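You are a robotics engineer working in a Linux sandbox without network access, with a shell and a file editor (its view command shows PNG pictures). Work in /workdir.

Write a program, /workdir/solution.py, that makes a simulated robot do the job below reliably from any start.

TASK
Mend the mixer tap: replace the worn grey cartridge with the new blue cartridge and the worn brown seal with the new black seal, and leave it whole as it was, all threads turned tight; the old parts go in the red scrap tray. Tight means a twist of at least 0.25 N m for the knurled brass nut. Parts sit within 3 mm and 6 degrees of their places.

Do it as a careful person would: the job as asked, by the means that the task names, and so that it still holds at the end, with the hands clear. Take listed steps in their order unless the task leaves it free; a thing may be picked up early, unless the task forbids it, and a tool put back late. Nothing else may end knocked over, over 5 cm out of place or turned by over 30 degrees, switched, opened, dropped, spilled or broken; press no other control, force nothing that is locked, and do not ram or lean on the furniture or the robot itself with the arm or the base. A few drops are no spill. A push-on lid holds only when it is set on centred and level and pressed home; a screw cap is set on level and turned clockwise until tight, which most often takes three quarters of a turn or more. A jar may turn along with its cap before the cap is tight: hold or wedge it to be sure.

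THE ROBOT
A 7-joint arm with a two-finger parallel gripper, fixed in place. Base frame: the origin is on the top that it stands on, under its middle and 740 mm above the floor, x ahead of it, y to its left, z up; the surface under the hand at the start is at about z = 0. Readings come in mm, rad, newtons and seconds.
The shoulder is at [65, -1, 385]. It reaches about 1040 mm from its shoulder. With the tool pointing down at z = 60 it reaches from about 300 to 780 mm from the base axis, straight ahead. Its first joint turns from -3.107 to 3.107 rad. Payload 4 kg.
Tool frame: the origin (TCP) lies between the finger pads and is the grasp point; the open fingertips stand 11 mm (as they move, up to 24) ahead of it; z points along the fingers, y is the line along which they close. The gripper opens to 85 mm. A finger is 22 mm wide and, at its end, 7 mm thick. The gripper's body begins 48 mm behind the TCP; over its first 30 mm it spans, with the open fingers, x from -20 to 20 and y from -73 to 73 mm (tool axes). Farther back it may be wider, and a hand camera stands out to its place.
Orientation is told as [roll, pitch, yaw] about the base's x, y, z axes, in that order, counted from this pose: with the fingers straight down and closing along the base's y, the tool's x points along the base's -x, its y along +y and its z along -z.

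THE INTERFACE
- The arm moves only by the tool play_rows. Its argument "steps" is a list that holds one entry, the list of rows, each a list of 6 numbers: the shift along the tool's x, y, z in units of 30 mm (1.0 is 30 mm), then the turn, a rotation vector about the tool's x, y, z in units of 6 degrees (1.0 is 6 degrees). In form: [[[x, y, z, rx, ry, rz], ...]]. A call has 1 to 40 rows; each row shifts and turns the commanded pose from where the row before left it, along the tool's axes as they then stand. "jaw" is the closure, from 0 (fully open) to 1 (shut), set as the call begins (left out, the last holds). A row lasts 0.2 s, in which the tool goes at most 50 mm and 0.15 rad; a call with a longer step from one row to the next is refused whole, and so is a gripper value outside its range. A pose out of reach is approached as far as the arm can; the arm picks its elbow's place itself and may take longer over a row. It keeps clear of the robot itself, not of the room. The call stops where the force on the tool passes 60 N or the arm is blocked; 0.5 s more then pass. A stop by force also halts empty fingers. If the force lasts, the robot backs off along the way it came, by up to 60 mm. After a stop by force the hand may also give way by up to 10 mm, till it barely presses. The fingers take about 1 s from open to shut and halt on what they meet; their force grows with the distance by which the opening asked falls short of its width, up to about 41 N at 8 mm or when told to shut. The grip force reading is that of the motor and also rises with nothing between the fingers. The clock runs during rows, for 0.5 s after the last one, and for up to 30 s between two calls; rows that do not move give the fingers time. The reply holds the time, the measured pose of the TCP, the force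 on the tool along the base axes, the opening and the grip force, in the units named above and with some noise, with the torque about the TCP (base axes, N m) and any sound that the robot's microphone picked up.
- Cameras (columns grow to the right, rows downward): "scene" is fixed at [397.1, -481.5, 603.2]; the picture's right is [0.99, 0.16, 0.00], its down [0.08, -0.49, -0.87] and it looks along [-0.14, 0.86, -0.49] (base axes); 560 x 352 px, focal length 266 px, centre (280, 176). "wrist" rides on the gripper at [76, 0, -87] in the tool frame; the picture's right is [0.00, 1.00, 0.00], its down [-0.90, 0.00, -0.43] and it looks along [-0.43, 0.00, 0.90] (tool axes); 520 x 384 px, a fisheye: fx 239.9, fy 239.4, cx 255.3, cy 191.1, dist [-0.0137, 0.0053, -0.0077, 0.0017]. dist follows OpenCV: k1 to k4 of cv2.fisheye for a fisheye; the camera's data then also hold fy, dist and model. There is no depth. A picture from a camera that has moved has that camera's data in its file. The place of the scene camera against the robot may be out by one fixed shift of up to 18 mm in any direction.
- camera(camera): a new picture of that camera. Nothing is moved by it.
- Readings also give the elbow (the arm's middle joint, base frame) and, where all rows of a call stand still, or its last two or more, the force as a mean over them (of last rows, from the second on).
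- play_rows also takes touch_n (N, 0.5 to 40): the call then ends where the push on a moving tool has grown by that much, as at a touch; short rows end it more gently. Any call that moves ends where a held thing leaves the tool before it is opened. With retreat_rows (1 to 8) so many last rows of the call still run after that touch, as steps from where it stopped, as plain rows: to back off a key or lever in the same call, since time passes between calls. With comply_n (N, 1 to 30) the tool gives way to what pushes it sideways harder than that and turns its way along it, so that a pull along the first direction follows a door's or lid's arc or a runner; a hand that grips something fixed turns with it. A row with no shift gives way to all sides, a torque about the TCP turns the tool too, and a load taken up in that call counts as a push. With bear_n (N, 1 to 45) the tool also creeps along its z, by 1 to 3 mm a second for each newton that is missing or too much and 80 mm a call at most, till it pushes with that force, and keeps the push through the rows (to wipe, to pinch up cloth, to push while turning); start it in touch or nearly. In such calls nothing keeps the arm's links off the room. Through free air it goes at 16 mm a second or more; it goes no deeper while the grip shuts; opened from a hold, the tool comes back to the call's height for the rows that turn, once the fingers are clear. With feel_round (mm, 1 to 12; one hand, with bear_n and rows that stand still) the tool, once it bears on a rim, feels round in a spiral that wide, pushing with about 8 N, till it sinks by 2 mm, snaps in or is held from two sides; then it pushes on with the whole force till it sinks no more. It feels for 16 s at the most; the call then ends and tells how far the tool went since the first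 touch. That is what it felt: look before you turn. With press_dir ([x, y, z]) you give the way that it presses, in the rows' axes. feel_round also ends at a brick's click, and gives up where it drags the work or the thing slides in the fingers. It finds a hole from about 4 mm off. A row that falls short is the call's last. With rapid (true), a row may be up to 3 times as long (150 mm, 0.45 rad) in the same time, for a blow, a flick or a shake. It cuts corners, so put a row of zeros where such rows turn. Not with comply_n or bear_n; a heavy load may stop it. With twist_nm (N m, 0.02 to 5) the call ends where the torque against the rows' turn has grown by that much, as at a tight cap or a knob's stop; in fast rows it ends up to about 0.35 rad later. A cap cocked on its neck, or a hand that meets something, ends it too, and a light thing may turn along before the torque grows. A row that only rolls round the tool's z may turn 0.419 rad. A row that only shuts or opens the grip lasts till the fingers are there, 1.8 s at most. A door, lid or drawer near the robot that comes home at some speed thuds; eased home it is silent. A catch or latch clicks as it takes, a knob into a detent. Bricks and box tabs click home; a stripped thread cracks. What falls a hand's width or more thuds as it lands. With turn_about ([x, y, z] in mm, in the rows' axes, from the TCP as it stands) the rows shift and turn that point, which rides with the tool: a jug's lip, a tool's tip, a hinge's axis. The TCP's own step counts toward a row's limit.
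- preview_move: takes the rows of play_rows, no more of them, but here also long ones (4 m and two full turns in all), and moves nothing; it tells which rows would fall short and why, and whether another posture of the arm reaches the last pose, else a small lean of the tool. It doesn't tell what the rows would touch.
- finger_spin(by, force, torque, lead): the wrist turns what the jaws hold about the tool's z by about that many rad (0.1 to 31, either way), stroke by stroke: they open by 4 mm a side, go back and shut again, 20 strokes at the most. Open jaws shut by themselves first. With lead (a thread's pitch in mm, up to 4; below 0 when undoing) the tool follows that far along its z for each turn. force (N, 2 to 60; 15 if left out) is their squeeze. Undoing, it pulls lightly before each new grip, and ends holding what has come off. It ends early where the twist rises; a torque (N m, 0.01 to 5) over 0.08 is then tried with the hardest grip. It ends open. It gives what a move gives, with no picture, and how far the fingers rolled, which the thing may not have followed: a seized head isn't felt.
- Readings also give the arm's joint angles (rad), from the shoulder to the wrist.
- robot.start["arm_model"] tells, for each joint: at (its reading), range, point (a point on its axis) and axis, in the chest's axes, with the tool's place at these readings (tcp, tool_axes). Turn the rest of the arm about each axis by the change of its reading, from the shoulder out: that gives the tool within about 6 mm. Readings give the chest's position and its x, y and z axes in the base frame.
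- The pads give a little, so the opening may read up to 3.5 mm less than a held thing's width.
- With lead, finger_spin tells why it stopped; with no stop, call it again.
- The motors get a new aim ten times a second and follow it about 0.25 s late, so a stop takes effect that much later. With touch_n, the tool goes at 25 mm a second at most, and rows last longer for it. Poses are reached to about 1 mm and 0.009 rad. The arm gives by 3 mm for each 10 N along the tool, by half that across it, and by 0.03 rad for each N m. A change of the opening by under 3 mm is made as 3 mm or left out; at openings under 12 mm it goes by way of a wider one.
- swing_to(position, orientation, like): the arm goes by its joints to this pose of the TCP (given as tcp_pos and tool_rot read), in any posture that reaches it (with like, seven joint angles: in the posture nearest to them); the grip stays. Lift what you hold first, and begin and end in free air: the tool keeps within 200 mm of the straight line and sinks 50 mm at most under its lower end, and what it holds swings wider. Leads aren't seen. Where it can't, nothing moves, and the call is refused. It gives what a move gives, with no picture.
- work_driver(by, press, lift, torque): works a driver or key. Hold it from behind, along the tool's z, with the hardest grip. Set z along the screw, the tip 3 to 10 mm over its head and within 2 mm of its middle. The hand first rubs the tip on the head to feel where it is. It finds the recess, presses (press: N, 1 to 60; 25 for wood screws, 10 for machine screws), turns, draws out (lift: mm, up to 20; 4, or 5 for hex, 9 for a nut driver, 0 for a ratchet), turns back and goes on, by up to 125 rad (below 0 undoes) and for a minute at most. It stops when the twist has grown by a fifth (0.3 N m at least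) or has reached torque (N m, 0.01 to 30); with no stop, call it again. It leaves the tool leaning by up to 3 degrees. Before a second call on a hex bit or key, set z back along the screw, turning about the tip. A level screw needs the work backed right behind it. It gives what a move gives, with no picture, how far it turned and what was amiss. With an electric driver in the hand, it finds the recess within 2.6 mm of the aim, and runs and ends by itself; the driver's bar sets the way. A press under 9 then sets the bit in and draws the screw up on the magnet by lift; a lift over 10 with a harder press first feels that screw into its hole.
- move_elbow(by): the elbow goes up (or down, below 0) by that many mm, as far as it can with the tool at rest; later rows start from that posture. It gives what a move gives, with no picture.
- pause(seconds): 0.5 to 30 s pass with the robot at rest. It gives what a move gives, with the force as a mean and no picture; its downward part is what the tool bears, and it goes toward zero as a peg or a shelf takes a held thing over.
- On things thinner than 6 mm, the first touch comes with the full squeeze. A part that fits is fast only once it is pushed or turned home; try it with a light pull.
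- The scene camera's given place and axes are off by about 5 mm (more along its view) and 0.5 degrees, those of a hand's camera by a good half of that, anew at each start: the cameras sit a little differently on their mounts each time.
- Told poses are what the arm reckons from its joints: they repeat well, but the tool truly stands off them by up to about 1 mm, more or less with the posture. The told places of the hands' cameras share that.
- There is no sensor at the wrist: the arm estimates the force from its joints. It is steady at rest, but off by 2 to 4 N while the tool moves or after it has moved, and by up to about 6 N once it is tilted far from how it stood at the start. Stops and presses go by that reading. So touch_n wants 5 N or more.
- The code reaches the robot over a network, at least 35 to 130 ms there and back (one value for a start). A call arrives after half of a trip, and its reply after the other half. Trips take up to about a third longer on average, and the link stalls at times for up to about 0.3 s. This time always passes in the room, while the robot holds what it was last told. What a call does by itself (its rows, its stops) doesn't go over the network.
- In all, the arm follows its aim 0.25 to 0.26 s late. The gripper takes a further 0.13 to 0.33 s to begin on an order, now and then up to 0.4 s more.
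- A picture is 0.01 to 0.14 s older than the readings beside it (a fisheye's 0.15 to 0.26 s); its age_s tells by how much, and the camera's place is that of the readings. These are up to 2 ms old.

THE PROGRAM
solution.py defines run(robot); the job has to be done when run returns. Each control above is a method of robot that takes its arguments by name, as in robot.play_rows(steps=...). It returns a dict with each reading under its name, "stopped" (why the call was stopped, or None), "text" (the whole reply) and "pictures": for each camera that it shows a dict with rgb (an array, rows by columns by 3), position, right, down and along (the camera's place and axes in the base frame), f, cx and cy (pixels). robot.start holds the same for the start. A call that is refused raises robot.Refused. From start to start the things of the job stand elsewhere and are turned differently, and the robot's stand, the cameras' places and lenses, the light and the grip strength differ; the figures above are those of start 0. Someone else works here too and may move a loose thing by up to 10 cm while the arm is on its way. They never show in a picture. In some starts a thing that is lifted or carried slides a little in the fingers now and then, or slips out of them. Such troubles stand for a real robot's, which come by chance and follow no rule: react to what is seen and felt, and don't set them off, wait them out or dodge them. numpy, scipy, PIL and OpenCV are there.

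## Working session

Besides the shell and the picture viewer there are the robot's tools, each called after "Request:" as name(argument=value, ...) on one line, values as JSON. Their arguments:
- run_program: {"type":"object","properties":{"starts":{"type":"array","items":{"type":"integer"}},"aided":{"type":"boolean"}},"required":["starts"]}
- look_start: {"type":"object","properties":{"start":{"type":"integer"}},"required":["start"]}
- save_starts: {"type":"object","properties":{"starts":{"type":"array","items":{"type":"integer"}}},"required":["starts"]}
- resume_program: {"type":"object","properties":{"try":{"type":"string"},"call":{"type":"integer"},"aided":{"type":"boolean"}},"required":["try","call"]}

Start 0 reads:
clock: 0.0
tcp_pos: [77.7, 453.2, 373.0]
tool_rot: [0.002, 0.0, 0.0]
ft_force: [-0.2, 0.1, 0.0]
ft_torque: [-0.02, -0.02, 0.0]
width: 85.3
finger_force: 0.1
joint angles: [1.461, 0.377, -0.098, 1.499, 0.038, 1.267, 1.58]
elbow: [81.9, 152.9, 776.1]
chest position: [-0.1, -0.1, 384.9]
chest axes: [[1.0, 0.0005, 0.0], [-0.0005, 1.0, 0.0], [0.0, 0.0, 1.0]]
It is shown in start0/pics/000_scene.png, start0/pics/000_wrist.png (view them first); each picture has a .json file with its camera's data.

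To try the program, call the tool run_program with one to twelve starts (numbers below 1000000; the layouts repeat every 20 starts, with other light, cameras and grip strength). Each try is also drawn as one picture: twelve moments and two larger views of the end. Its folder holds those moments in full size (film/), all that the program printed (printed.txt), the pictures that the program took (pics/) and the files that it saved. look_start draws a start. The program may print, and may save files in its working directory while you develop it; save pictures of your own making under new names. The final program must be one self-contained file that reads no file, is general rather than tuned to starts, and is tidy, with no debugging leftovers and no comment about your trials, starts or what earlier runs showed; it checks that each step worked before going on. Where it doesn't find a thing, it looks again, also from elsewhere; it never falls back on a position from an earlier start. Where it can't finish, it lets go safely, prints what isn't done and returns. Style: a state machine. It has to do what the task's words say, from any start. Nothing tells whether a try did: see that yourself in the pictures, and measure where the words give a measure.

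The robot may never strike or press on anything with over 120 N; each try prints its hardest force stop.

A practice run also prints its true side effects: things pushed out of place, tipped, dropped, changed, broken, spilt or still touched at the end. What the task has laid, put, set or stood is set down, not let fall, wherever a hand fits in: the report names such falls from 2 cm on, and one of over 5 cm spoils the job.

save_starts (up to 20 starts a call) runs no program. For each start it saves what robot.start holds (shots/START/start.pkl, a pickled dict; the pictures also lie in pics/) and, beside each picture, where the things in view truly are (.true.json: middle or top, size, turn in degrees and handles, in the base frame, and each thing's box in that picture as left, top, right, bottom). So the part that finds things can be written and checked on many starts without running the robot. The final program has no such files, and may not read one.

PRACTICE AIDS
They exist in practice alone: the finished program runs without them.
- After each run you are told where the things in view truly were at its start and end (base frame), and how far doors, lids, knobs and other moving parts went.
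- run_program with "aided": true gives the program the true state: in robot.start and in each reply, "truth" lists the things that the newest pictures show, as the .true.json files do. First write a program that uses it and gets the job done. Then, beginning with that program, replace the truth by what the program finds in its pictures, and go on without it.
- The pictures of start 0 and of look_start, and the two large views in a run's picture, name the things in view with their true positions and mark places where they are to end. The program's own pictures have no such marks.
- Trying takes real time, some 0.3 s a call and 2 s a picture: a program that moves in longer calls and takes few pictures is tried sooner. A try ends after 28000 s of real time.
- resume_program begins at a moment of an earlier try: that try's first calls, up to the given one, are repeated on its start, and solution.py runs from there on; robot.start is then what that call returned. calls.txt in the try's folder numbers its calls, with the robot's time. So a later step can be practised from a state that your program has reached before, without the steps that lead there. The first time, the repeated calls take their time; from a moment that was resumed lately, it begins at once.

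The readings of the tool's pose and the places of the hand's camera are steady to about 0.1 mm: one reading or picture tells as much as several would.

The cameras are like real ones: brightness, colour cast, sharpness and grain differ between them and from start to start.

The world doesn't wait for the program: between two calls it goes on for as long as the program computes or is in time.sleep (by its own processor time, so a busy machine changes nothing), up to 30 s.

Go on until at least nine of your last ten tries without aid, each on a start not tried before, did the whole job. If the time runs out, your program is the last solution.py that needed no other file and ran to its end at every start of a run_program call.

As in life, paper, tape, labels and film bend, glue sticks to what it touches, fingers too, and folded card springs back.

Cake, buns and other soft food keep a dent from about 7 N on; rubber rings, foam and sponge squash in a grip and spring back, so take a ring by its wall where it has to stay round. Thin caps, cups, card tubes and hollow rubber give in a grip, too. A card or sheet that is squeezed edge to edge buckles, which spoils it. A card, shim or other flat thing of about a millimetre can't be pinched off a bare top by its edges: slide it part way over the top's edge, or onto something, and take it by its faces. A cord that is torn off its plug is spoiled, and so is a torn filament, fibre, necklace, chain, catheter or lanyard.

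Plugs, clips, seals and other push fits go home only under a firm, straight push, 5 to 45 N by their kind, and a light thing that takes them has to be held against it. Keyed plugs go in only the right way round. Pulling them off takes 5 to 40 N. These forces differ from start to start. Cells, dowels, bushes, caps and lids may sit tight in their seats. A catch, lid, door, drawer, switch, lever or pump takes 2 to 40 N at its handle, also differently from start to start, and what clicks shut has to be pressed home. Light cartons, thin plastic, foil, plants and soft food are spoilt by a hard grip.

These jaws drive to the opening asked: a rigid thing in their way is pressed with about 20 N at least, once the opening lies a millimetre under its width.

```bash
cd /workdir; ls -laR . | head -50; cat start0/pics/*.json; nproc; python3 -V
```

```text
.:
total 16
drwxr-xr-x  4 agent agent 4096 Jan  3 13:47 .
drwxr-xr-x 22 root  root  4096 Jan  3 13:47 ..
drwxr-xr-x  2 agent agent 4096 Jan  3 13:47 pics
drwxr-xr-x  3 agent agent 4096 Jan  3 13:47 start0

./pics:
total 8
drwxr-xr-x 2 agent agent 4096 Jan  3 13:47 .
drwxr-xr-x 4 agent agent 4096 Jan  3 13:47 ..

./start0:
total 12
drwxr-xr-x 3 agent agent 4096 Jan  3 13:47 .
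drwxr-xr-x 4 agent agent 4096 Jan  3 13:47 ..
drwxr-xr-x 2 agent agent 4096 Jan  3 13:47 pics

./start0/pics:
total 572
drwxr-xr-x 2 agent agent   4096 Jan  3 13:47 .
drwxr-xr-x 3 agent agent   4096 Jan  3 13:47 ..
-rw-r--r-- 1 agent agent    194 Jan  1  1970 000_scene.json
-rw-r--r-- 1 agent agent 261171 Jan  1  1970 000_scene.png
-rw-r--r-- 1 agent agent    267 Jan  1  1970 000_wrist.json
-rw-r--r-- 1 agent agent 306203 Jan  1  1970 000_wrist.png
{"position": [397.1, -481.5, 603.2], "right": [0.9875, 0.1578, 0.0], "down": [0.0781, -0.4886, -0.869], "along": [-0.1371, 0.8581, -0.4948], "f": 266.5, "cx": 280.0, "cy": 176.0, "age_s": 0.017}{"position": [1.0, 453.1, 458.6], "right": [-0.0005, 1.0, 0.0007], "down": [0.9027, 0.0002, 0.4303], "along": [0.4303, 0.0008, -0.9027], "f": 239.9, "cx": 255.3, "cy": 191.1, "fy": 239.4, "dist": [-0.0137, 0.0053, -0.0077, 0.0017], "model": "fisheye", "age_s": 0.172}2
Python 3.13.15
```

View /workdir/start0/pics/000_scene.png

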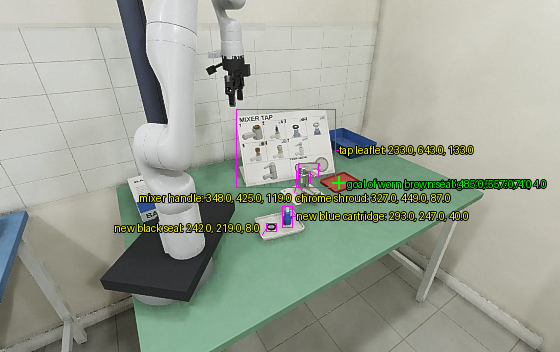

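View /workdir/start0/pics/000_wrist.png

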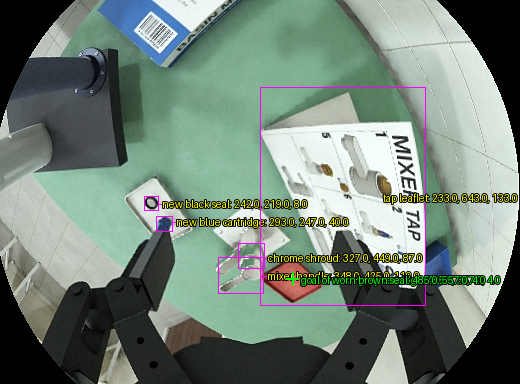

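Request:
save_starts(starts=[0,1,2,3,4,5,6,7,8,9,10,11,12,13,14,15,16,17,18,19])

```text
shots/0: start.pkl, pics/000_scene.true.json, pics/000_wrist.true.json
shots/1: start.pkl, pics/000_scene.true.json, pics/000_wrist.true.json
shots/2: start.pkl, pics/000_scene.true.json, pics/000_wrist.true.json
shots/3: start.pkl, pics/000_scene.true.json, pics/000_wrist.true.json
shots/4: start.pkl, pics/000_scene.true.json, pics/000_wrist.true.json
shots/5: start.pkl, pics/000_scene.true.json, pics/000_wrist.true.json
shots/6: start.pkl, pics/000_scene.true.json, pics/000_wrist.true.json
shots/7: start.pkl, pics/000_scene.true.json, pics/000_wrist.true.json
shots/8: start.pkl, pics/000_scene.true.json, pics/000_wrist.true.json
shots/9: start.pkl, pics/000_scene.true.json, pics/000_wrist.true.json
shots/10: start.pkl, pics/000_scene.true.json, pics/000_wrist.true.json
shots/11: start.pkl, pics/000_scene.true.json, pics/000_wrist.true.json
shots/12: start.pkl, pics/000_scene.true.json, pics/000_wrist.true.json
shots/13: start.pkl, pics/000_scene.true.json, pics/000_wrist.true.json
shots/14: start.pkl, pics/000_scene.true.json, pics/000_wrist.true.json
shots/15: start.pkl, pics/000_scene.true.json, pics/000_wrist.true.json
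shots/16: start.pkl, pics/000_scene.true.json, pics/000_wrist.true.json
shots/17: start.pkl, pics/000_scene.true.json, pics/000_wrist.true.json
shots/18: start.pkl, pics/000_scene.true.json, pics/000_wrist.true.json
shots/19: start.pkl, pics/000_scene.true.json, pics/000_wrist.true.json
```

```bash
cd /workdir; ls -R shots | head -40; cat shots/0/pics/*.true.json 2>/dev/null || cat shots/0/*.true.json
```

```text
shots:
0
1
10
11
12
13
14
15
16
17
18
19
2
3
4
5
6
7
8
9

shots/0:
pics
start.pkl

shots/0/pics:
000_scene.json
000_scene.png
000_scene.true.json
000_wrist.json
000_wrist.png
000_wrist.true.json

shots/1:
pics
start.pkl

shots/1/pics:
000_scene.json
{"time_s": 0.0, "things": [{"name": "new blue cartridge", "centre": [293.0, 247.0, 40.0], "size": [36.0, 30.0, 72.0], "yaw": 29.0, "tilt": 0, "foot_top_z": [4.0, 76.0], "box": [282, 206, 292, 227]}, {"name": "new black seal", "centre": [242.0, 219.0, 8.0], "size": [33.0, 33.0, 8.0], "yaw": 29.0, "tilt": 0, "foot_top_z": [4.0, 12.0], "box": [266, 223, 276, 231]}, {"name": "chrome shroud", "centre": [327.0, 449.0, 87.0], "size": [51.0, 51.0, 38.0], "yaw": 41.0, "tilt": 0, "foot_top_z": [68.0, 106.0], "box": [296, 171, 310, 183]}, {"name": "mixer handle", "centre": [348.0, 425.0, 119.0], "size": [42.0, 104.0, 25.0], "yaw": 41.0, "tilt": 2, "foot_top_z": [105.0, 133.0], "box": [298, 163, 318, 177]}, {"name": "red scrap tray", "top": [485.0, 557.0, 4.0], "size": [140.0, 100.0], "yaw": 41.0}, {"name": "tap leaflet", "centre": [233.0, 643.0, 133.0], "size": [420.0, 193.0, 265.0], "yaw": 26.0, "tilt": 0, "foot_top_z": [0.0, 265.0], "box": [236, 109, 335, 187]}]}{"time_s": 0.0, "things": [{"name": "new blue cartridge", "centre": [293.0, 247.0, 40.0], "size": [36.0, 30.0, 72.0], "yaw": 29.0, "tilt": 0, "foot_top_z": [4.0, 76.0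], "box": [156, 216, 172, 231]}, {"name": "new black seal", "centre": [242.0, 219.0, 8.0], "size": [33.0, 33.0, 8.0], "yaw": 29.0, "tilt": 0, "foot_top_z": [4.0, 12.0], "box": [144, 196, 158, 210]}, {"name": "chrome shroud", "centre": [327.0, 449.0, 87.0], "size": [51.0, 51.0, 38.0], "yaw": 41.0, "tilt": 0, "foot_top_z": [68.0, 106.0], "box": [238, 243, 264, 268]}, {"name": "mixer handle", "centre": [348.0, 425.0, 119.0], "size": [42.0, 104.0, 25.0], "yaw": 41.0, "tilt": 2, "foot_top_z": [105.0, 133.0], "box": [218, 257, 263, 293]}, {"name": "red scrap tray", "top": [485.0, 557.0, 4.0], "size": [140.0, 100.0], "yaw": 41.0}, {"name": "tap leaflet", "centre": [233.0, 643.0, 133.0], "size": [420.0, 193.0, 265.0], "yaw": 26.0, "tilt": 0, "foot_top_z": [0.0, 265.0], "box": [260, 87, 425, 305]}]}
```

```bash
cd /workdir; python3 -c "
import pickle,json
d=pickle.load(open('shots/0/start.pkl','rb'))
for k,v in d.items():
    if k=='pictures':
        for c,p in v.items(): print(c,{a:(b if a!='rgb' else b.shape) for a,b in p.items()})
    else: print(k,':',v)
for s in range(20):
    d=pickle.load(open(f'shots/{s}/start.pkl','rb'))
    print('---',s,d['tcp_pos'],d['tool_rot'],d['pictures']['scene']['position'],d['pictures']['scene']['rgb'].shape, d['pictures']['wrist']['rgb'].shape)
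    seen={}
    for c in ('scene','wrist'):
        for t in json.load(open(f'shots/{s}/pics/000_{c}.true.json'))['things']:
            seen.setdefault(t['name'],t)
    for n,t in seen.items(): print('  ',n,t.get('centre',t.get('top')),t['size'],t['yaw'],t.get('foot_top_z'))
"
python3 -c "
from PIL import Image
for c in ('scene','wrist'):
    im=Image.open(f'/workdir/shots/0/pics/000_{c}.png'); im.resize((im.width*3,im.height*3),Image.LANCZOS).save(f'/tmp/{c}0.png')
"
```

```text
stopped : None
text : clock: 0.0
tcp_pos: [77.7, 453.2, 373.0]
tool_rot: [0.002, 0.0, 0.0]
ft_force: [-0.2, 0.1, 0.0]
ft_torque: [-0.02, -0.02, 0.0]
width: 85.3
finger_force: 0.1
joint angles: [1.461, 0.377, -0.098, 1.499, 0.038, 1.267, 1.58]
elbow: [81.9, 152.9, 776.1]
chest position: [-0.1, -0.1, 384.9]
chest axes: [[1.0, 0.0005, 0.0], [-0.0005, 1.0, 0.0], [0.0, 0.0, 1.0]]
clock : 0.0
tcp_pos : [77.7, 453.2, 373.0]
tool_rot : [0.002, 0.0, 0.0]
ft_force : [-0.2, 0.1, 0.0]
ft_torque : [-0.02, -0.02, 0.0]
width : 85.3
finger_force : 0.1
joint angles : [1.461, 0.377, -0.098, 1.499, 0.038, 1.267, 1.58]
elbow : [81.9, 152.9, 776.1]
chest position : [-0.1, -0.1, 384.9]
chest axes : [[1.0, 0.0005, 0.0], [-0.0005, 1.0, 0.0], [0.0, 0.0, 1.0]]
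scene {'position': array([ 397.1, -481.5,  603.2]), 'right': array([0.9875, 0.1578, 0.    ]), 'down': array([ 0.0781, -0.4886, -0.869 ]), 'along': array([-0.1371,  0.8581, -0.4948]), 'f': 266.5, 'cx': 280.0, 'cy': 176.0, 'age_s': 0.017, 'rgb': (352, 560, 3)}
wrist {'position': array([  1. , 453.1, 458.6]), 'right': array([-5.e-04,  1.e+00,  7.e-04]), 'down': array([9.027e-01, 2.000e-04, 4.303e-01]), 'along': array([ 4.303e-01,  8.000e-04, -9.027e-01]), 'f': 239.9, 'cx': 255.3, 'cy': 191.1, 'fy': 239.4, 'dist': array([-0.0137,  0.0053, -0.0077,  0.0017]), 'model': 'fisheye', 'age_s': 0.172, 'rgb': (384, 520, 3)}
arm_model : {'at': [1.46049, 0.37717, -0.09809, 1.49889, 0.03752, 1.26641, 1.57882], 'range': [[-3.05433, 3.05433], [-2.19911, 2.19911], [-3.05433, 3.05433], [0.03491, 2.53073], [-3.05433, 3.05433], [-2.04204, 2.04204], [-3.05433, 3.05433]], 'point': [[60.0, 0.0, -128.3], [65.3, -0.6, 0.0], [80.2, 75.7, 195.6], [82.4, 152.9, 391.4], [77.5, 351.9, 329.4], [78.1, 453.0, 297.8], [77.9, 453.1, 130.3]], 'axis': [[0.0, 0.0, 1.0], [-0.9939, 0.1101, 0.0], [-0.0405, -0.3661, -0.9297], [-0.9992, 0.019, 0.0361], [-0.0073, -0.9543, 0.2987], [-1.0, 0.0078, 0.0002], [0.0002, -0.001, 1.0]], 'slides': [False, False, False, False, False, False, False], 'tcp': [77.9, 453.3, -11.7], 'tool_axes': [[-1.0, -0.0003, 0.0002], [-0.0003, 1.0, 0.001], [-0.0002, 0.001, -1.0]]}
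--- 0 [77.7, 453.2, 373.0] [0.002, 0.0, 0.0] [ 397.1 -481.5  603.2] (352, 560, 3) (384, 520, 3)
   new blue cartridge [293.0, 247.0, 40.0] [36.0, 30.0, 72.0] 29.0 [4.0, 76.0]
   new black seal [242.0, 219.0, 8.0] [33.0, 33.0, 8.0] 29.0 [4.0, 12.0]
   chrome shroud [327.0, 449.0, 87.0] [51.0, 51.0, 38.0] 41.0 [68.0, 106.0]
   mixer handle [348.0, 425.0, 119.0] [42.0, 104.0, 25.0] 41.0 [105.0, 133.0]
   red scrap tray [485.0, 557.0, 4.0] [140.0, 100.0] 41.0 None
   tap leaflet [233.0, 643.0, 133.0] [420.0, 193.0, 265.0] 26.0 [0.0, 265.0]
--- 1 [302.9, 329.1, 349.9] [0.0, 0.0, 0.0] [400.1 496.  592.7] (352, 560, 3) (384, 520, 3)
   new blue cartridge [362.0, 241.0, 40.0] [36.0, 30.0, 72.0] -6.0 [4.0, 76.0]
   new black seal [304.0, 247.0, 8.0] [33.0, 33.0, 8.0] -6.0 [4.0, 12.0]
   chrome shroud [502.0, 285.0, 87.0] [51.0, 51.0, 38.0] 2.0 [68.0, 106.0]
   mixer handle [503.0, 254.0, 119.0] [42.0, 104.0, 25.0] 2.0 [105.0, 133.0]
   red scrap tray [693.0, 271.0, 4.0] [140.0, 100.0] 2.0 None
   tap leaflet [395.0, 521.0, 133.0] [420.0, 193.0, 265.0] -15.0 [0.0, 265.0]
   spares tray [332.0, 244.0, 8.0] [150.0, 110.0, 16.0] -6.0 [0.0, 16.0]
--- 2 [542.0, -35.5, 300.9] [0.0, 0.0, 0.0] [ 64.  491.2 600.2] (352, 560, 3) (384, 520, 3)
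   new blue cartridge [382.0, -116.0, 40.0] [36.0, 30.0, 72.0] -40.0 [4.0, 76.0]
   new black seal [337.0, -79.0, 8.0] [33.0, 33.0, 8.0] -40.0 [4.0, 12.0]
   chrome shroud [571.0, -110.0, 87.0] [51.0, 51.0, 38.0] -39.0 [68.0, 106.0]
   mixer handle [551.0, -135.0, 119.0] [42.0, 104.0, 25.0] -39.0 [105.0, 133.0]
   red scrap tray [706.0, -246.0, 4.0] [140.0, 100.0] -39.0 None
   tap leaflet [661.0, 61.0, 133.0] [420.0, 193.0, 265.0] -47.0 [0.0, 265.0]
   spares tray [359.0, -97.0, 8.0] [150.0, 110.0, 16.0] -40.0 [0.0, 16.0]
--- 3 [417.5, 341.0, 326.4] [0.0, 0.0, 0.0] [ 395.2 -488.   756.7] (352, 560, 3) (384, 520, 3)
   new blue cartridge [314.0, 263.0, 40.0] [36.0, 30.0, 72.0] -15.0 [4.0, 76.0]
   new black seal [258.0, 278.0, 8.0] [33.0, 33.0, 8.0] -15.0 [4.0, 12.0]
   chrome shroud [487.0, 213.0, 87.0] [51.0, 51.0, 38.0] -7.0 [68.0, 106.0]
   mixer handle [483.0, 182.0, 119.0] [42.0, 104.0, 25.0] -7.0 [105.0, 133.0]
   red scrap tray [673.0, 171.0, 4.0] [140.0, 100.0] -7.0 None
   tap leaflet [513.0, 449.0, 133.0] [420.0, 193.0, 265.0] 0.0 [0.0, 265.0]
   spares tray [285.0, 271.0, 8.0] [150.0, 110.0, 16.0] -15.0 [0.0, 16.0]
--- 4 [425.4, 300.8, 396.7] [0.0, 0.002, 0.0] [ 65.1 654.4 759.2] (352, 560, 3) (384, 520, 3)
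   new blue cartridge [610.0, 397.0, 40.0] [36.0, 30.0, 72.0] -137.0 [4.0, 76.0]
   new black seal [652.0, 437.0, 8.0] [33.0, 33.0, 8.0] -137.0 [4.0, 12.0]
   chrome shroud [526.0, 194.0, 87.0] [51.0, 51.0, 38.0] -131.0 [68.0, 106.0]
   mixer handle [503.0, 215.0, 119.0] [42.0, 104.0, 25.0] -131.0 [105.0, 133.0]
   red scrap tray [386.0, 65.0, 4.0] [140.0, 100.0] -131.0 None
--- 5 [252.8, 384.0, 387.2] [0.0, -0.002, -0.002] [  48.  -631.6  762.8] (352, 560, 3) (384, 520, 3)
   new blue cartridge [386.0, 47.0, 40.0] [36.0, 30.0, 72.0] -29.0 [4.0, 76.0]
   new black seal [336.0, 75.0, 8.0] [33.0, 33.0, 8.0] -29.0 [4.0, 12.0]
   chrome shroud [506.0, 216.0, 87.0] [51.0, 51.0, 38.0] 7.0 [68.0, 106.0]
   mixer handle [510.0, 185.0, 119.0] [42.0, 104.0, 25.0] 7.0 [105.0, 133.0]
   red scrap tray [697.0, 219.0, 4.0] [140.0, 100.0] 7.0 None
   tap leaflet [543.0, 445.0, 133.0] [420.0, 193.0, 265.0] 9.0 [0.0, 265.0]
   basin mixer box [-11.0, 417.0, 30.0] [200.0, 280.0, 60.0] 10.0 [0.0, 60.0]
--- 6 [456.4, -235.0, 378.3] [0.0, -0.001, 0.0] [  68.6 -497.4  603.2] (352, 560, 3) (384, 520, 3)
   new blue cartridge [426.0, 22.0, 40.0] [36.0, 30.0, 72.0] -30.0 [4.0, 76.0]
   new black seal [376.0, 51.0, 8.0] [33.0, 33.0, 8.0] -30.0 [4.0, 12.0]
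   chrome shroud [540.0, 164.0, 87.0] [51.0, 51.0, 38.0] -4.0 [68.0, 106.0]
   mixer handle [538.0, 132.0, 119.0] [42.0, 104.0, 25.0] -4.0 [105.0, 133.0]
   red scrap tray [728.0, 131.0, 4.0] [140.0, 100.0] -4.0 None
--- 7 [259.3, 380.7, 376.8] [0.003, -0.002, 0.002] [ 410.  -637.5  759.5] (352, 560, 3) (384, 520, 3)
   new blue cartridge [318.0, 236.0, 40.0] [36.0, 30.0, 72.0] -13.0 [4.0, 76.0]
   new black seal [262.0, 249.0, 8.0] [33.0, 33.0, 8.0] -13.0 [4.0, 12.0]
   chrome shroud [514.0, 246.0, 87.0] [51.0, 51.0, 38.0] -4.0 [68.0, 106.0]
   mixer handle [512.0, 215.0, 119.0] [42.0, 104.0, 25.0] -4.0 [105.0, 133.0]
   red scrap tray [702.0, 214.0, 4.0] [140.0, 100.0] -4.0 None
   tap leaflet [451.0, 499.0, 133.0] [420.0, 193.0, 265.0] 15.0 [0.0, 265.0]
   spares tray [289.0, 243.0, 8.0] [150.0, 110.0, 16.0] -13.0 [0.0, 16.0]
   basin mixer box [42.0, 538.0, 30.0] [200.0, 280.0, 60.0] -1.0 [0.0, 60.0]
--- 8 [363.6, 338.0, 402.4] [0.0, 0.002, 0.003] [  64.1 -489.3  761.7] (352, 560, 3) (384, 520, 3)
   new blue cartridge [302.0, 243.0, 40.0] [36.0, 30.0, 72.0] 9.0 [4.0, 76.0]
   new black seal [245.0, 234.0, 8.0] [33.0, 33.0, 8.0] 9.0 [4.0, 12.0]
   chrome shroud [352.0, 434.0, 87.0] [51.0, 51.0, 38.0] 39.0 [68.0, 106.0]
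   mixer handle [372.0, 410.0, 119.0] [42.0, 104.0, 25.0] 39.0 [105.0, 133.0]
   red scrap tray [512.0, 539.0, 4.0] [140.0, 100.0] 39.0 None
   spares tray [272.0, 238.0, 8.0] [150.0, 110.0, 16.0] 9.0 [0.0, 16.0]
--- 9 [-102.8, 448.7, 325.6] [0.003, 0.0, 0.004] [216.8 649.  752.6] (352, 560, 3) (384, 520, 3)
   new blue cartridge [132.0, 354.0, 40.0] [36.0, 30.0, 72.0] 9.0 [4.0, 76.0]
   new black seal [75.0, 345.0, 8.0] [33.0, 33.0, 8.0] 9.0 [4.0, 12.0]
   chrome shroud [204.0, 538.0, 87.0] [51.0, 51.0, 38.0] 42.0 [68.0, 106.0]
   mixer handle [226.0, 515.0, 119.0] [42.0, 104.0, 25.0] 42.0 [105.0, 133.0]
   red scrap tray [358.0, 651.0, 4.0] [140.0, 100.0] 42.0 None
   basin mixer box [-333.0, 400.0, 30.0] [200.0, 280.0, 60.0] 45.0 [0.0, 60.0]
   spares tray [102.0, 349.0, 8.0] [150.0, 110.0, 16.0] 9.0 [0.0, 16.0]
   tap leaflet [69.0, 727.0, 133.0] [420.0, 193.0, 265.0] 56.0 [0.0, 265.0]
--- 10 [498.8, -23.3, 309.8] [0.002, 0.0, 0.0] [ 406.3 -637.5  597.6] (352, 560, 3) (384, 520, 3)
   new blue cartridge [412.0, 22.0, 40.0] [36.0, 30.0, 72.0] -19.0 [4.0, 76.0]
   new black seal [357.0, 41.0, 8.0] [33.0, 33.0, 8.0] -19.0 [4.0, 12.0]
   chrome shroud [554.0, 164.0, 87.0] [51.0, 51.0, 38.0] -6.0 [68.0, 106.0]
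   mixer handle [551.0, 132.0, 119.0] [42.0, 104.0, 25.0] -6.0 [105.0, 133.0]
   red scrap tray [741.0, 124.0, 4.0] [140.0, 100.0] -6.0 None
   spares tray [384.0, 32.0, 8.0] [150.0, 110.0, 16.0] -19.0 [0.0, 16.0]
--- 11 [355.8, 311.6, 322.6] [0.002, 0.0, 0.0] [  52.6 -480.3  765.7] (352, 560, 3) (384, 520, 3)
   new blue cartridge [397.0, 165.0, 40.0] [36.0, 30.0, 72.0] 24.0 [4.0, 76.0]
   new black seal [344.0, 141.0, 8.0] [33.0, 33.0, 8.0] 24.0 [4.0, 12.0]
   chrome shroud [522.0, 253.0, 87.0] [51.0, 51.0, 38.0] 0.0 [68.0, 106.0]
   mixer handle [523.0, 222.0, 119.0] [42.0, 104.0, 25.0] 0.0 [105.0, 133.0]
   red scrap tray [713.0, 234.0, 4.0] [140.0, 100.0] 0.0 None
   tap leaflet [431.0, 508.0, 133.0] [420.0, 193.0, 265.0] 18.0 [0.0, 265.0]
   spares tray [370.0, 153.0, 8.0] [150.0, 110.0, 16.0] 24.0 [0.0, 16.0]
--- 12 [502.6, -95.2, 353.3] [0.0, 0.0, 0.0] [  64.3 -485.4  607. ] (352, 560, 3) (384, 520, 3)
   new blue cartridge [302.0, 248.0, 40.0] [36.0, 30.0, 72.0] 27.0 [4.0, 76.0]
   new black seal [250.0, 222.0, 8.0] [33.0, 33.0, 8.0] 27.0 [4.0, 12.0]
   chrome shroud [486.0, 328.0, 87.0] [51.0, 51.0, 38.0] 5.0 [68.0, 106.0]
   mixer handle [489.0, 297.0, 119.0] [42.0, 104.0, 25.0] 5.0 [105.0, 133.0]
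   red scrap tray [677.0, 326.0, 4.0] [140.0, 100.0] 5.0 None
--- 13 [272.4, 442.8, 311.0] [0.0, 0.0, 0.0] [395.7 491.3 754.7] (352, 560, 3) (384, 520, 3)
   new blue cartridge [406.0, 114.0, 40.0] [36.0, 30.0, 72.0] -20.0 [4.0, 76.0]
   new black seal [351.0, 134.0, 8.0] [33.0, 33.0, 8.0] -20.0 [4.0, 12.0]
   chrome shroud [502.0, 279.0, 87.0] [51.0, 51.0, 38.0] 1.0 [68.0, 106.0]
   mixer handle [503.0, 248.0, 119.0] [42.0, 104.0, 25.0] 1.0 [105.0, 133.0]
   red scrap tray [692.0, 263.0, 4.0] [140.0, 100.0] 1.0 None
   tap leaflet [430.0, 523.0, 133.0] [420.0, 193.0, 265.0] -8.0 [0.0, 265.0]
   basin mixer box [6.0, 529.0, 30.0] [200.0, 280.0, 60.0] 4.0 [0.0, 60.0]
--- 14 [522.5, -41.9, 340.9] [0.0, -0.002, 0.0] [  51.3 -479.4  607.8] (352, 560, 3) (384, 520, 3)
   new blue cartridge [264.0, 291.0, 40.0] [36.0, 30.0, 72.0] -9.0 [4.0, 76.0]
   new black seal [206.0, 300.0, 8.0] [33.0, 33.0, 8.0] -9.0 [4.0, 12.0]
   chrome shroud [438.0, 278.0, 87.0] [51.0, 51.0, 38.0] 6.0 [68.0, 106.0]
   mixer handle [441.0, 247.0, 119.0] [42.0, 104.0, 25.0] 6.0 [105.0, 133.0]
   red scrap tray [629.0, 278.0, 4.0] [140.0, 100.0] 6.0 None
--- 15 [169.4, -427.6, 388.6] [0.0, -0.002, 0.0] [ 50.4 480.2 605.4] (352, 560, 3) (384, 520, 3)
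   new blue cartridge [170.0, -235.0, 40.0] [36.0, 30.0, 72.0] -69.0 [4.0, 76.0]
   new black seal [150.0, -181.0, 8.0] [33.0, 33.0, 8.0] -69.0 [4.0, 12.0]
   chrome shroud [401.0, -294.0, 87.0] [51.0, 51.0, 38.0] -51.0 [68.0, 106.0]
   mixer handle [376.0, -313.0, 119.0] [42.0, 104.0, 25.0] -51.0 [105.0, 133.0]
   red scrap tray [504.0, -454.0, 4.0] [140.0, 100.0] -51.0 None
   spares tray [160.0, -207.0, 8.0] [150.0, 110.0, 16.0] -69.0 [0.0, 16.0]
--- 16 [542.2, 36.1, 370.9] [0.0, 0.0, 0.0] [ 217.3 -633.7  760.1] (352, 560, 3) (384, 520, 3)
   new blue cartridge [401.0, -51.0, 40.0] [36.0, 30.0, 72.0] -28.0 [4.0, 76.0]
   new black seal [350.0, -23.0, 8.0] [33.0, 33.0, 8.0] -28.0 [4.0, 12.0]
   chrome shroud [562.0, -149.0, 87.0] [51.0, 51.0, 38.0] -39.0 [68.0, 106.0]
   mixer handle [543.0, -173.0, 119.0] [42.0, 104.0, 25.0] -39.0 [105.0, 133.0]
   red scrap tray [698.0, -283.0, 4.0] [140.0, 100.0] -39.0 None
   tap leaflet [784.0, -34.0, 133.0] [420.0, 193.0, 265.0] -22.0 [0.0, 265.0]
   spares tray [375.0, -37.0, 8.0] [150.0, 110.0, 16.0] -28.0 [0.0, 16.0]
--- 17 [516.4, 58.1, 376.1] [0.005, -0.002, -0.005] [ 409.  -487.5  598.9] (352, 560, 3) (384, 520, 3)
   new blue cartridge [303.0, 183.0, 40.0] [36.0, 30.0, 72.0] 2.0 [4.0, 76.0]
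   new black seal [246.0, 181.0, 8.0] [33.0, 33.0, 8.0] 2.0 [4.0, 12.0]
   chrome shroud [491.0, 217.0, 87.0] [51.0, 51.0, 38.0] -4.0 [68.0, 106.0]
   mixer handle [489.0, 185.0, 119.0] [42.0, 104.0, 25.0] -4.0 [105.0, 133.0]
   red scrap tray [679.0, 184.0, 4.0] [140.0, 100.0] -4.0 None
--- 18 [230.0, 455.8, 350.1] [0.0, 0.0, 0.002] [ 412.1 -486.3  762.5] (352, 560, 3) (384, 520, 3)
   new blue cartridge [352.0, 211.0, 40.0] [36.0, 30.0, 72.0] 39.0 [4.0, 76.0]
   new black seal [307.0, 174.0, 8.0] [33.0, 33.0, 8.0] 39.0 [4.0, 12.0]
   chrome shroud [526.0, 240.0, 87.0] [51.0, 51.0, 38.0] 0.0 [68.0, 106.0]
   mixer handle [526.0, 209.0, 119.0] [42.0, 104.0, 25.0] 0.0 [105.0, 133.0]
   red scrap tray [716.0, 221.0, 4.0] [140.0, 100.0] 0.0 None
   tap leaflet [436.0, 518.0, 133.0] [420.0, 193.0, 265.0] -7.0 [0.0, 265.0]
   basin mixer box [36.0, 499.0, 30.0] [200.0, 280.0, 60.0] 3.0 [0.0, 60.0]
   spares tray [329.0, 192.0, 8.0] [150.0, 110.0, 16.0] 39.0 [0.0, 16.0]
--- 19 [473.6, 266.3, 321.6] [0.0, 0.0, 0.0] [ 396.6 -633.3  600.7] (352, 560, 3) (384, 520, 3)
   new blue cartridge [371.0, 67.0, 40.0] [36.0, 30.0, 72.0] 1.0 [4.0, 76.0]
   new black seal [313.0, 66.0, 8.0] [33.0, 33.0, 8.0] 1.0 [4.0, 12.0]
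   chrome shroud [549.0, 80.0, 87.0] [51.0, 51.0, 38.0] -7.0 [68.0, 106.0]
   mixer handle [545.0, 49.0, 119.0] [42.0, 104.0, 25.0] -7.0 [105.0, 133.0]
   red scrap tray [735.0, 37.0, 4.0] [140.0, 100.0] -7.0 None
   tap leaflet [599.0, 319.0, 133.0] [420.0, 193.0, 265.0] -7.0 [0.0, 265.0]
   spares tray [341.0, 67.0, 8.0] [150.0, 110.0, 16.0] 1.0 [0.0, 16.0]
```

View /tmp/scene0.png

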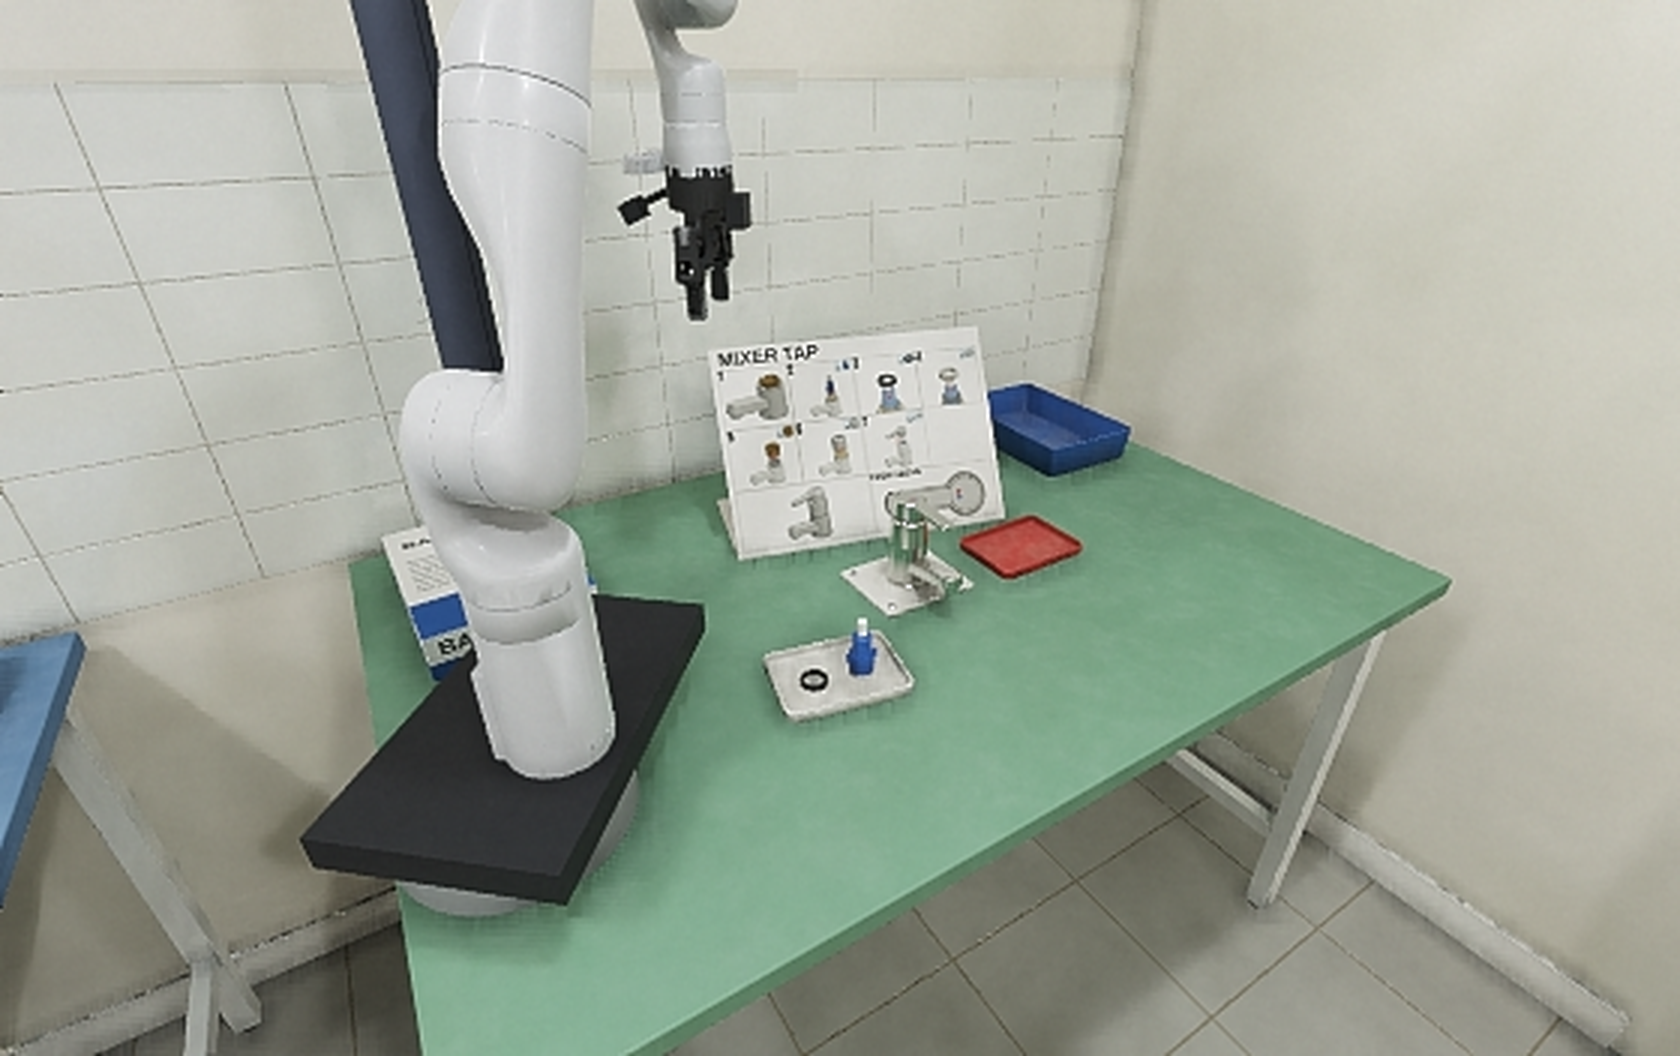

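View /tmp/wrist0.png

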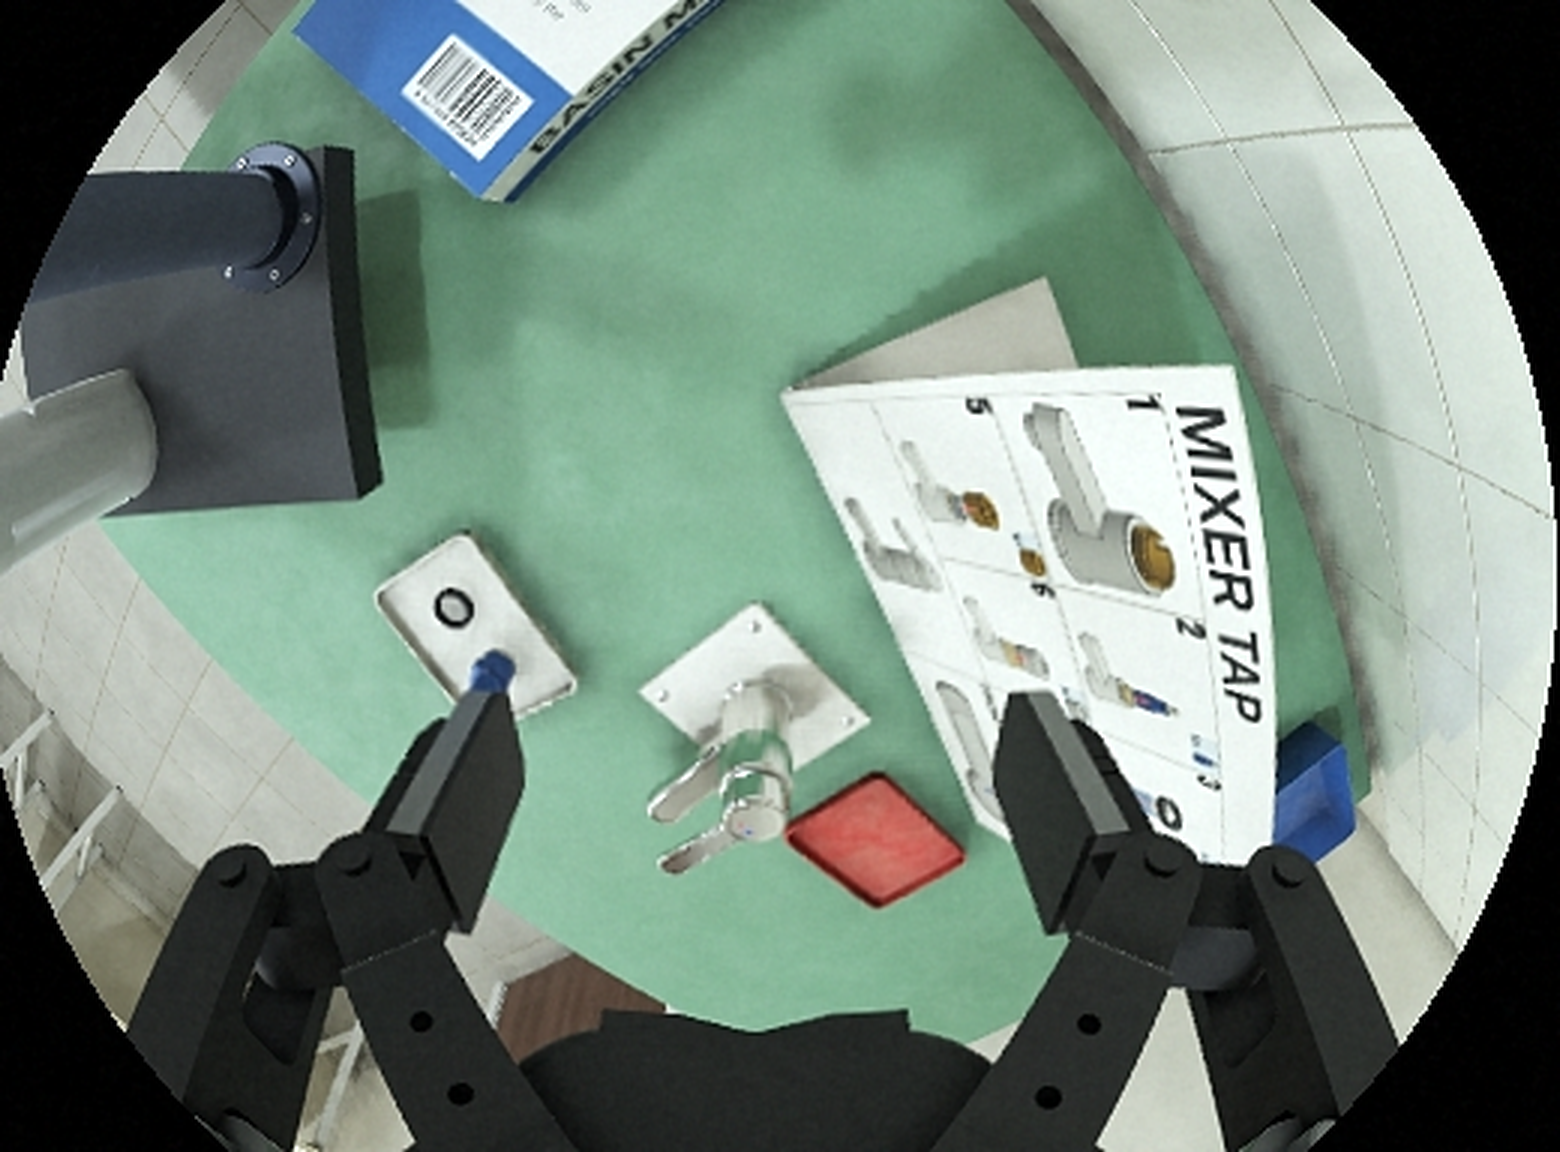

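```bash
cd /workdir; python3 -c "
from PIL import Image
for c,(w,h) in (('scene',(560,352)),('wrist',(520,384))):
  for part in (0,1):
    M=Image.new('RGB',(w*4,h*3))
    for i in range(10):
        M.paste(Image.open(f'shots/{part*10+i}/pics/000_{c}.png'),((i%4)*w,(i//4)*h))
    M.save(f'/tmp/all_{c}{part}.png')
"
```

```text
(no output)
```

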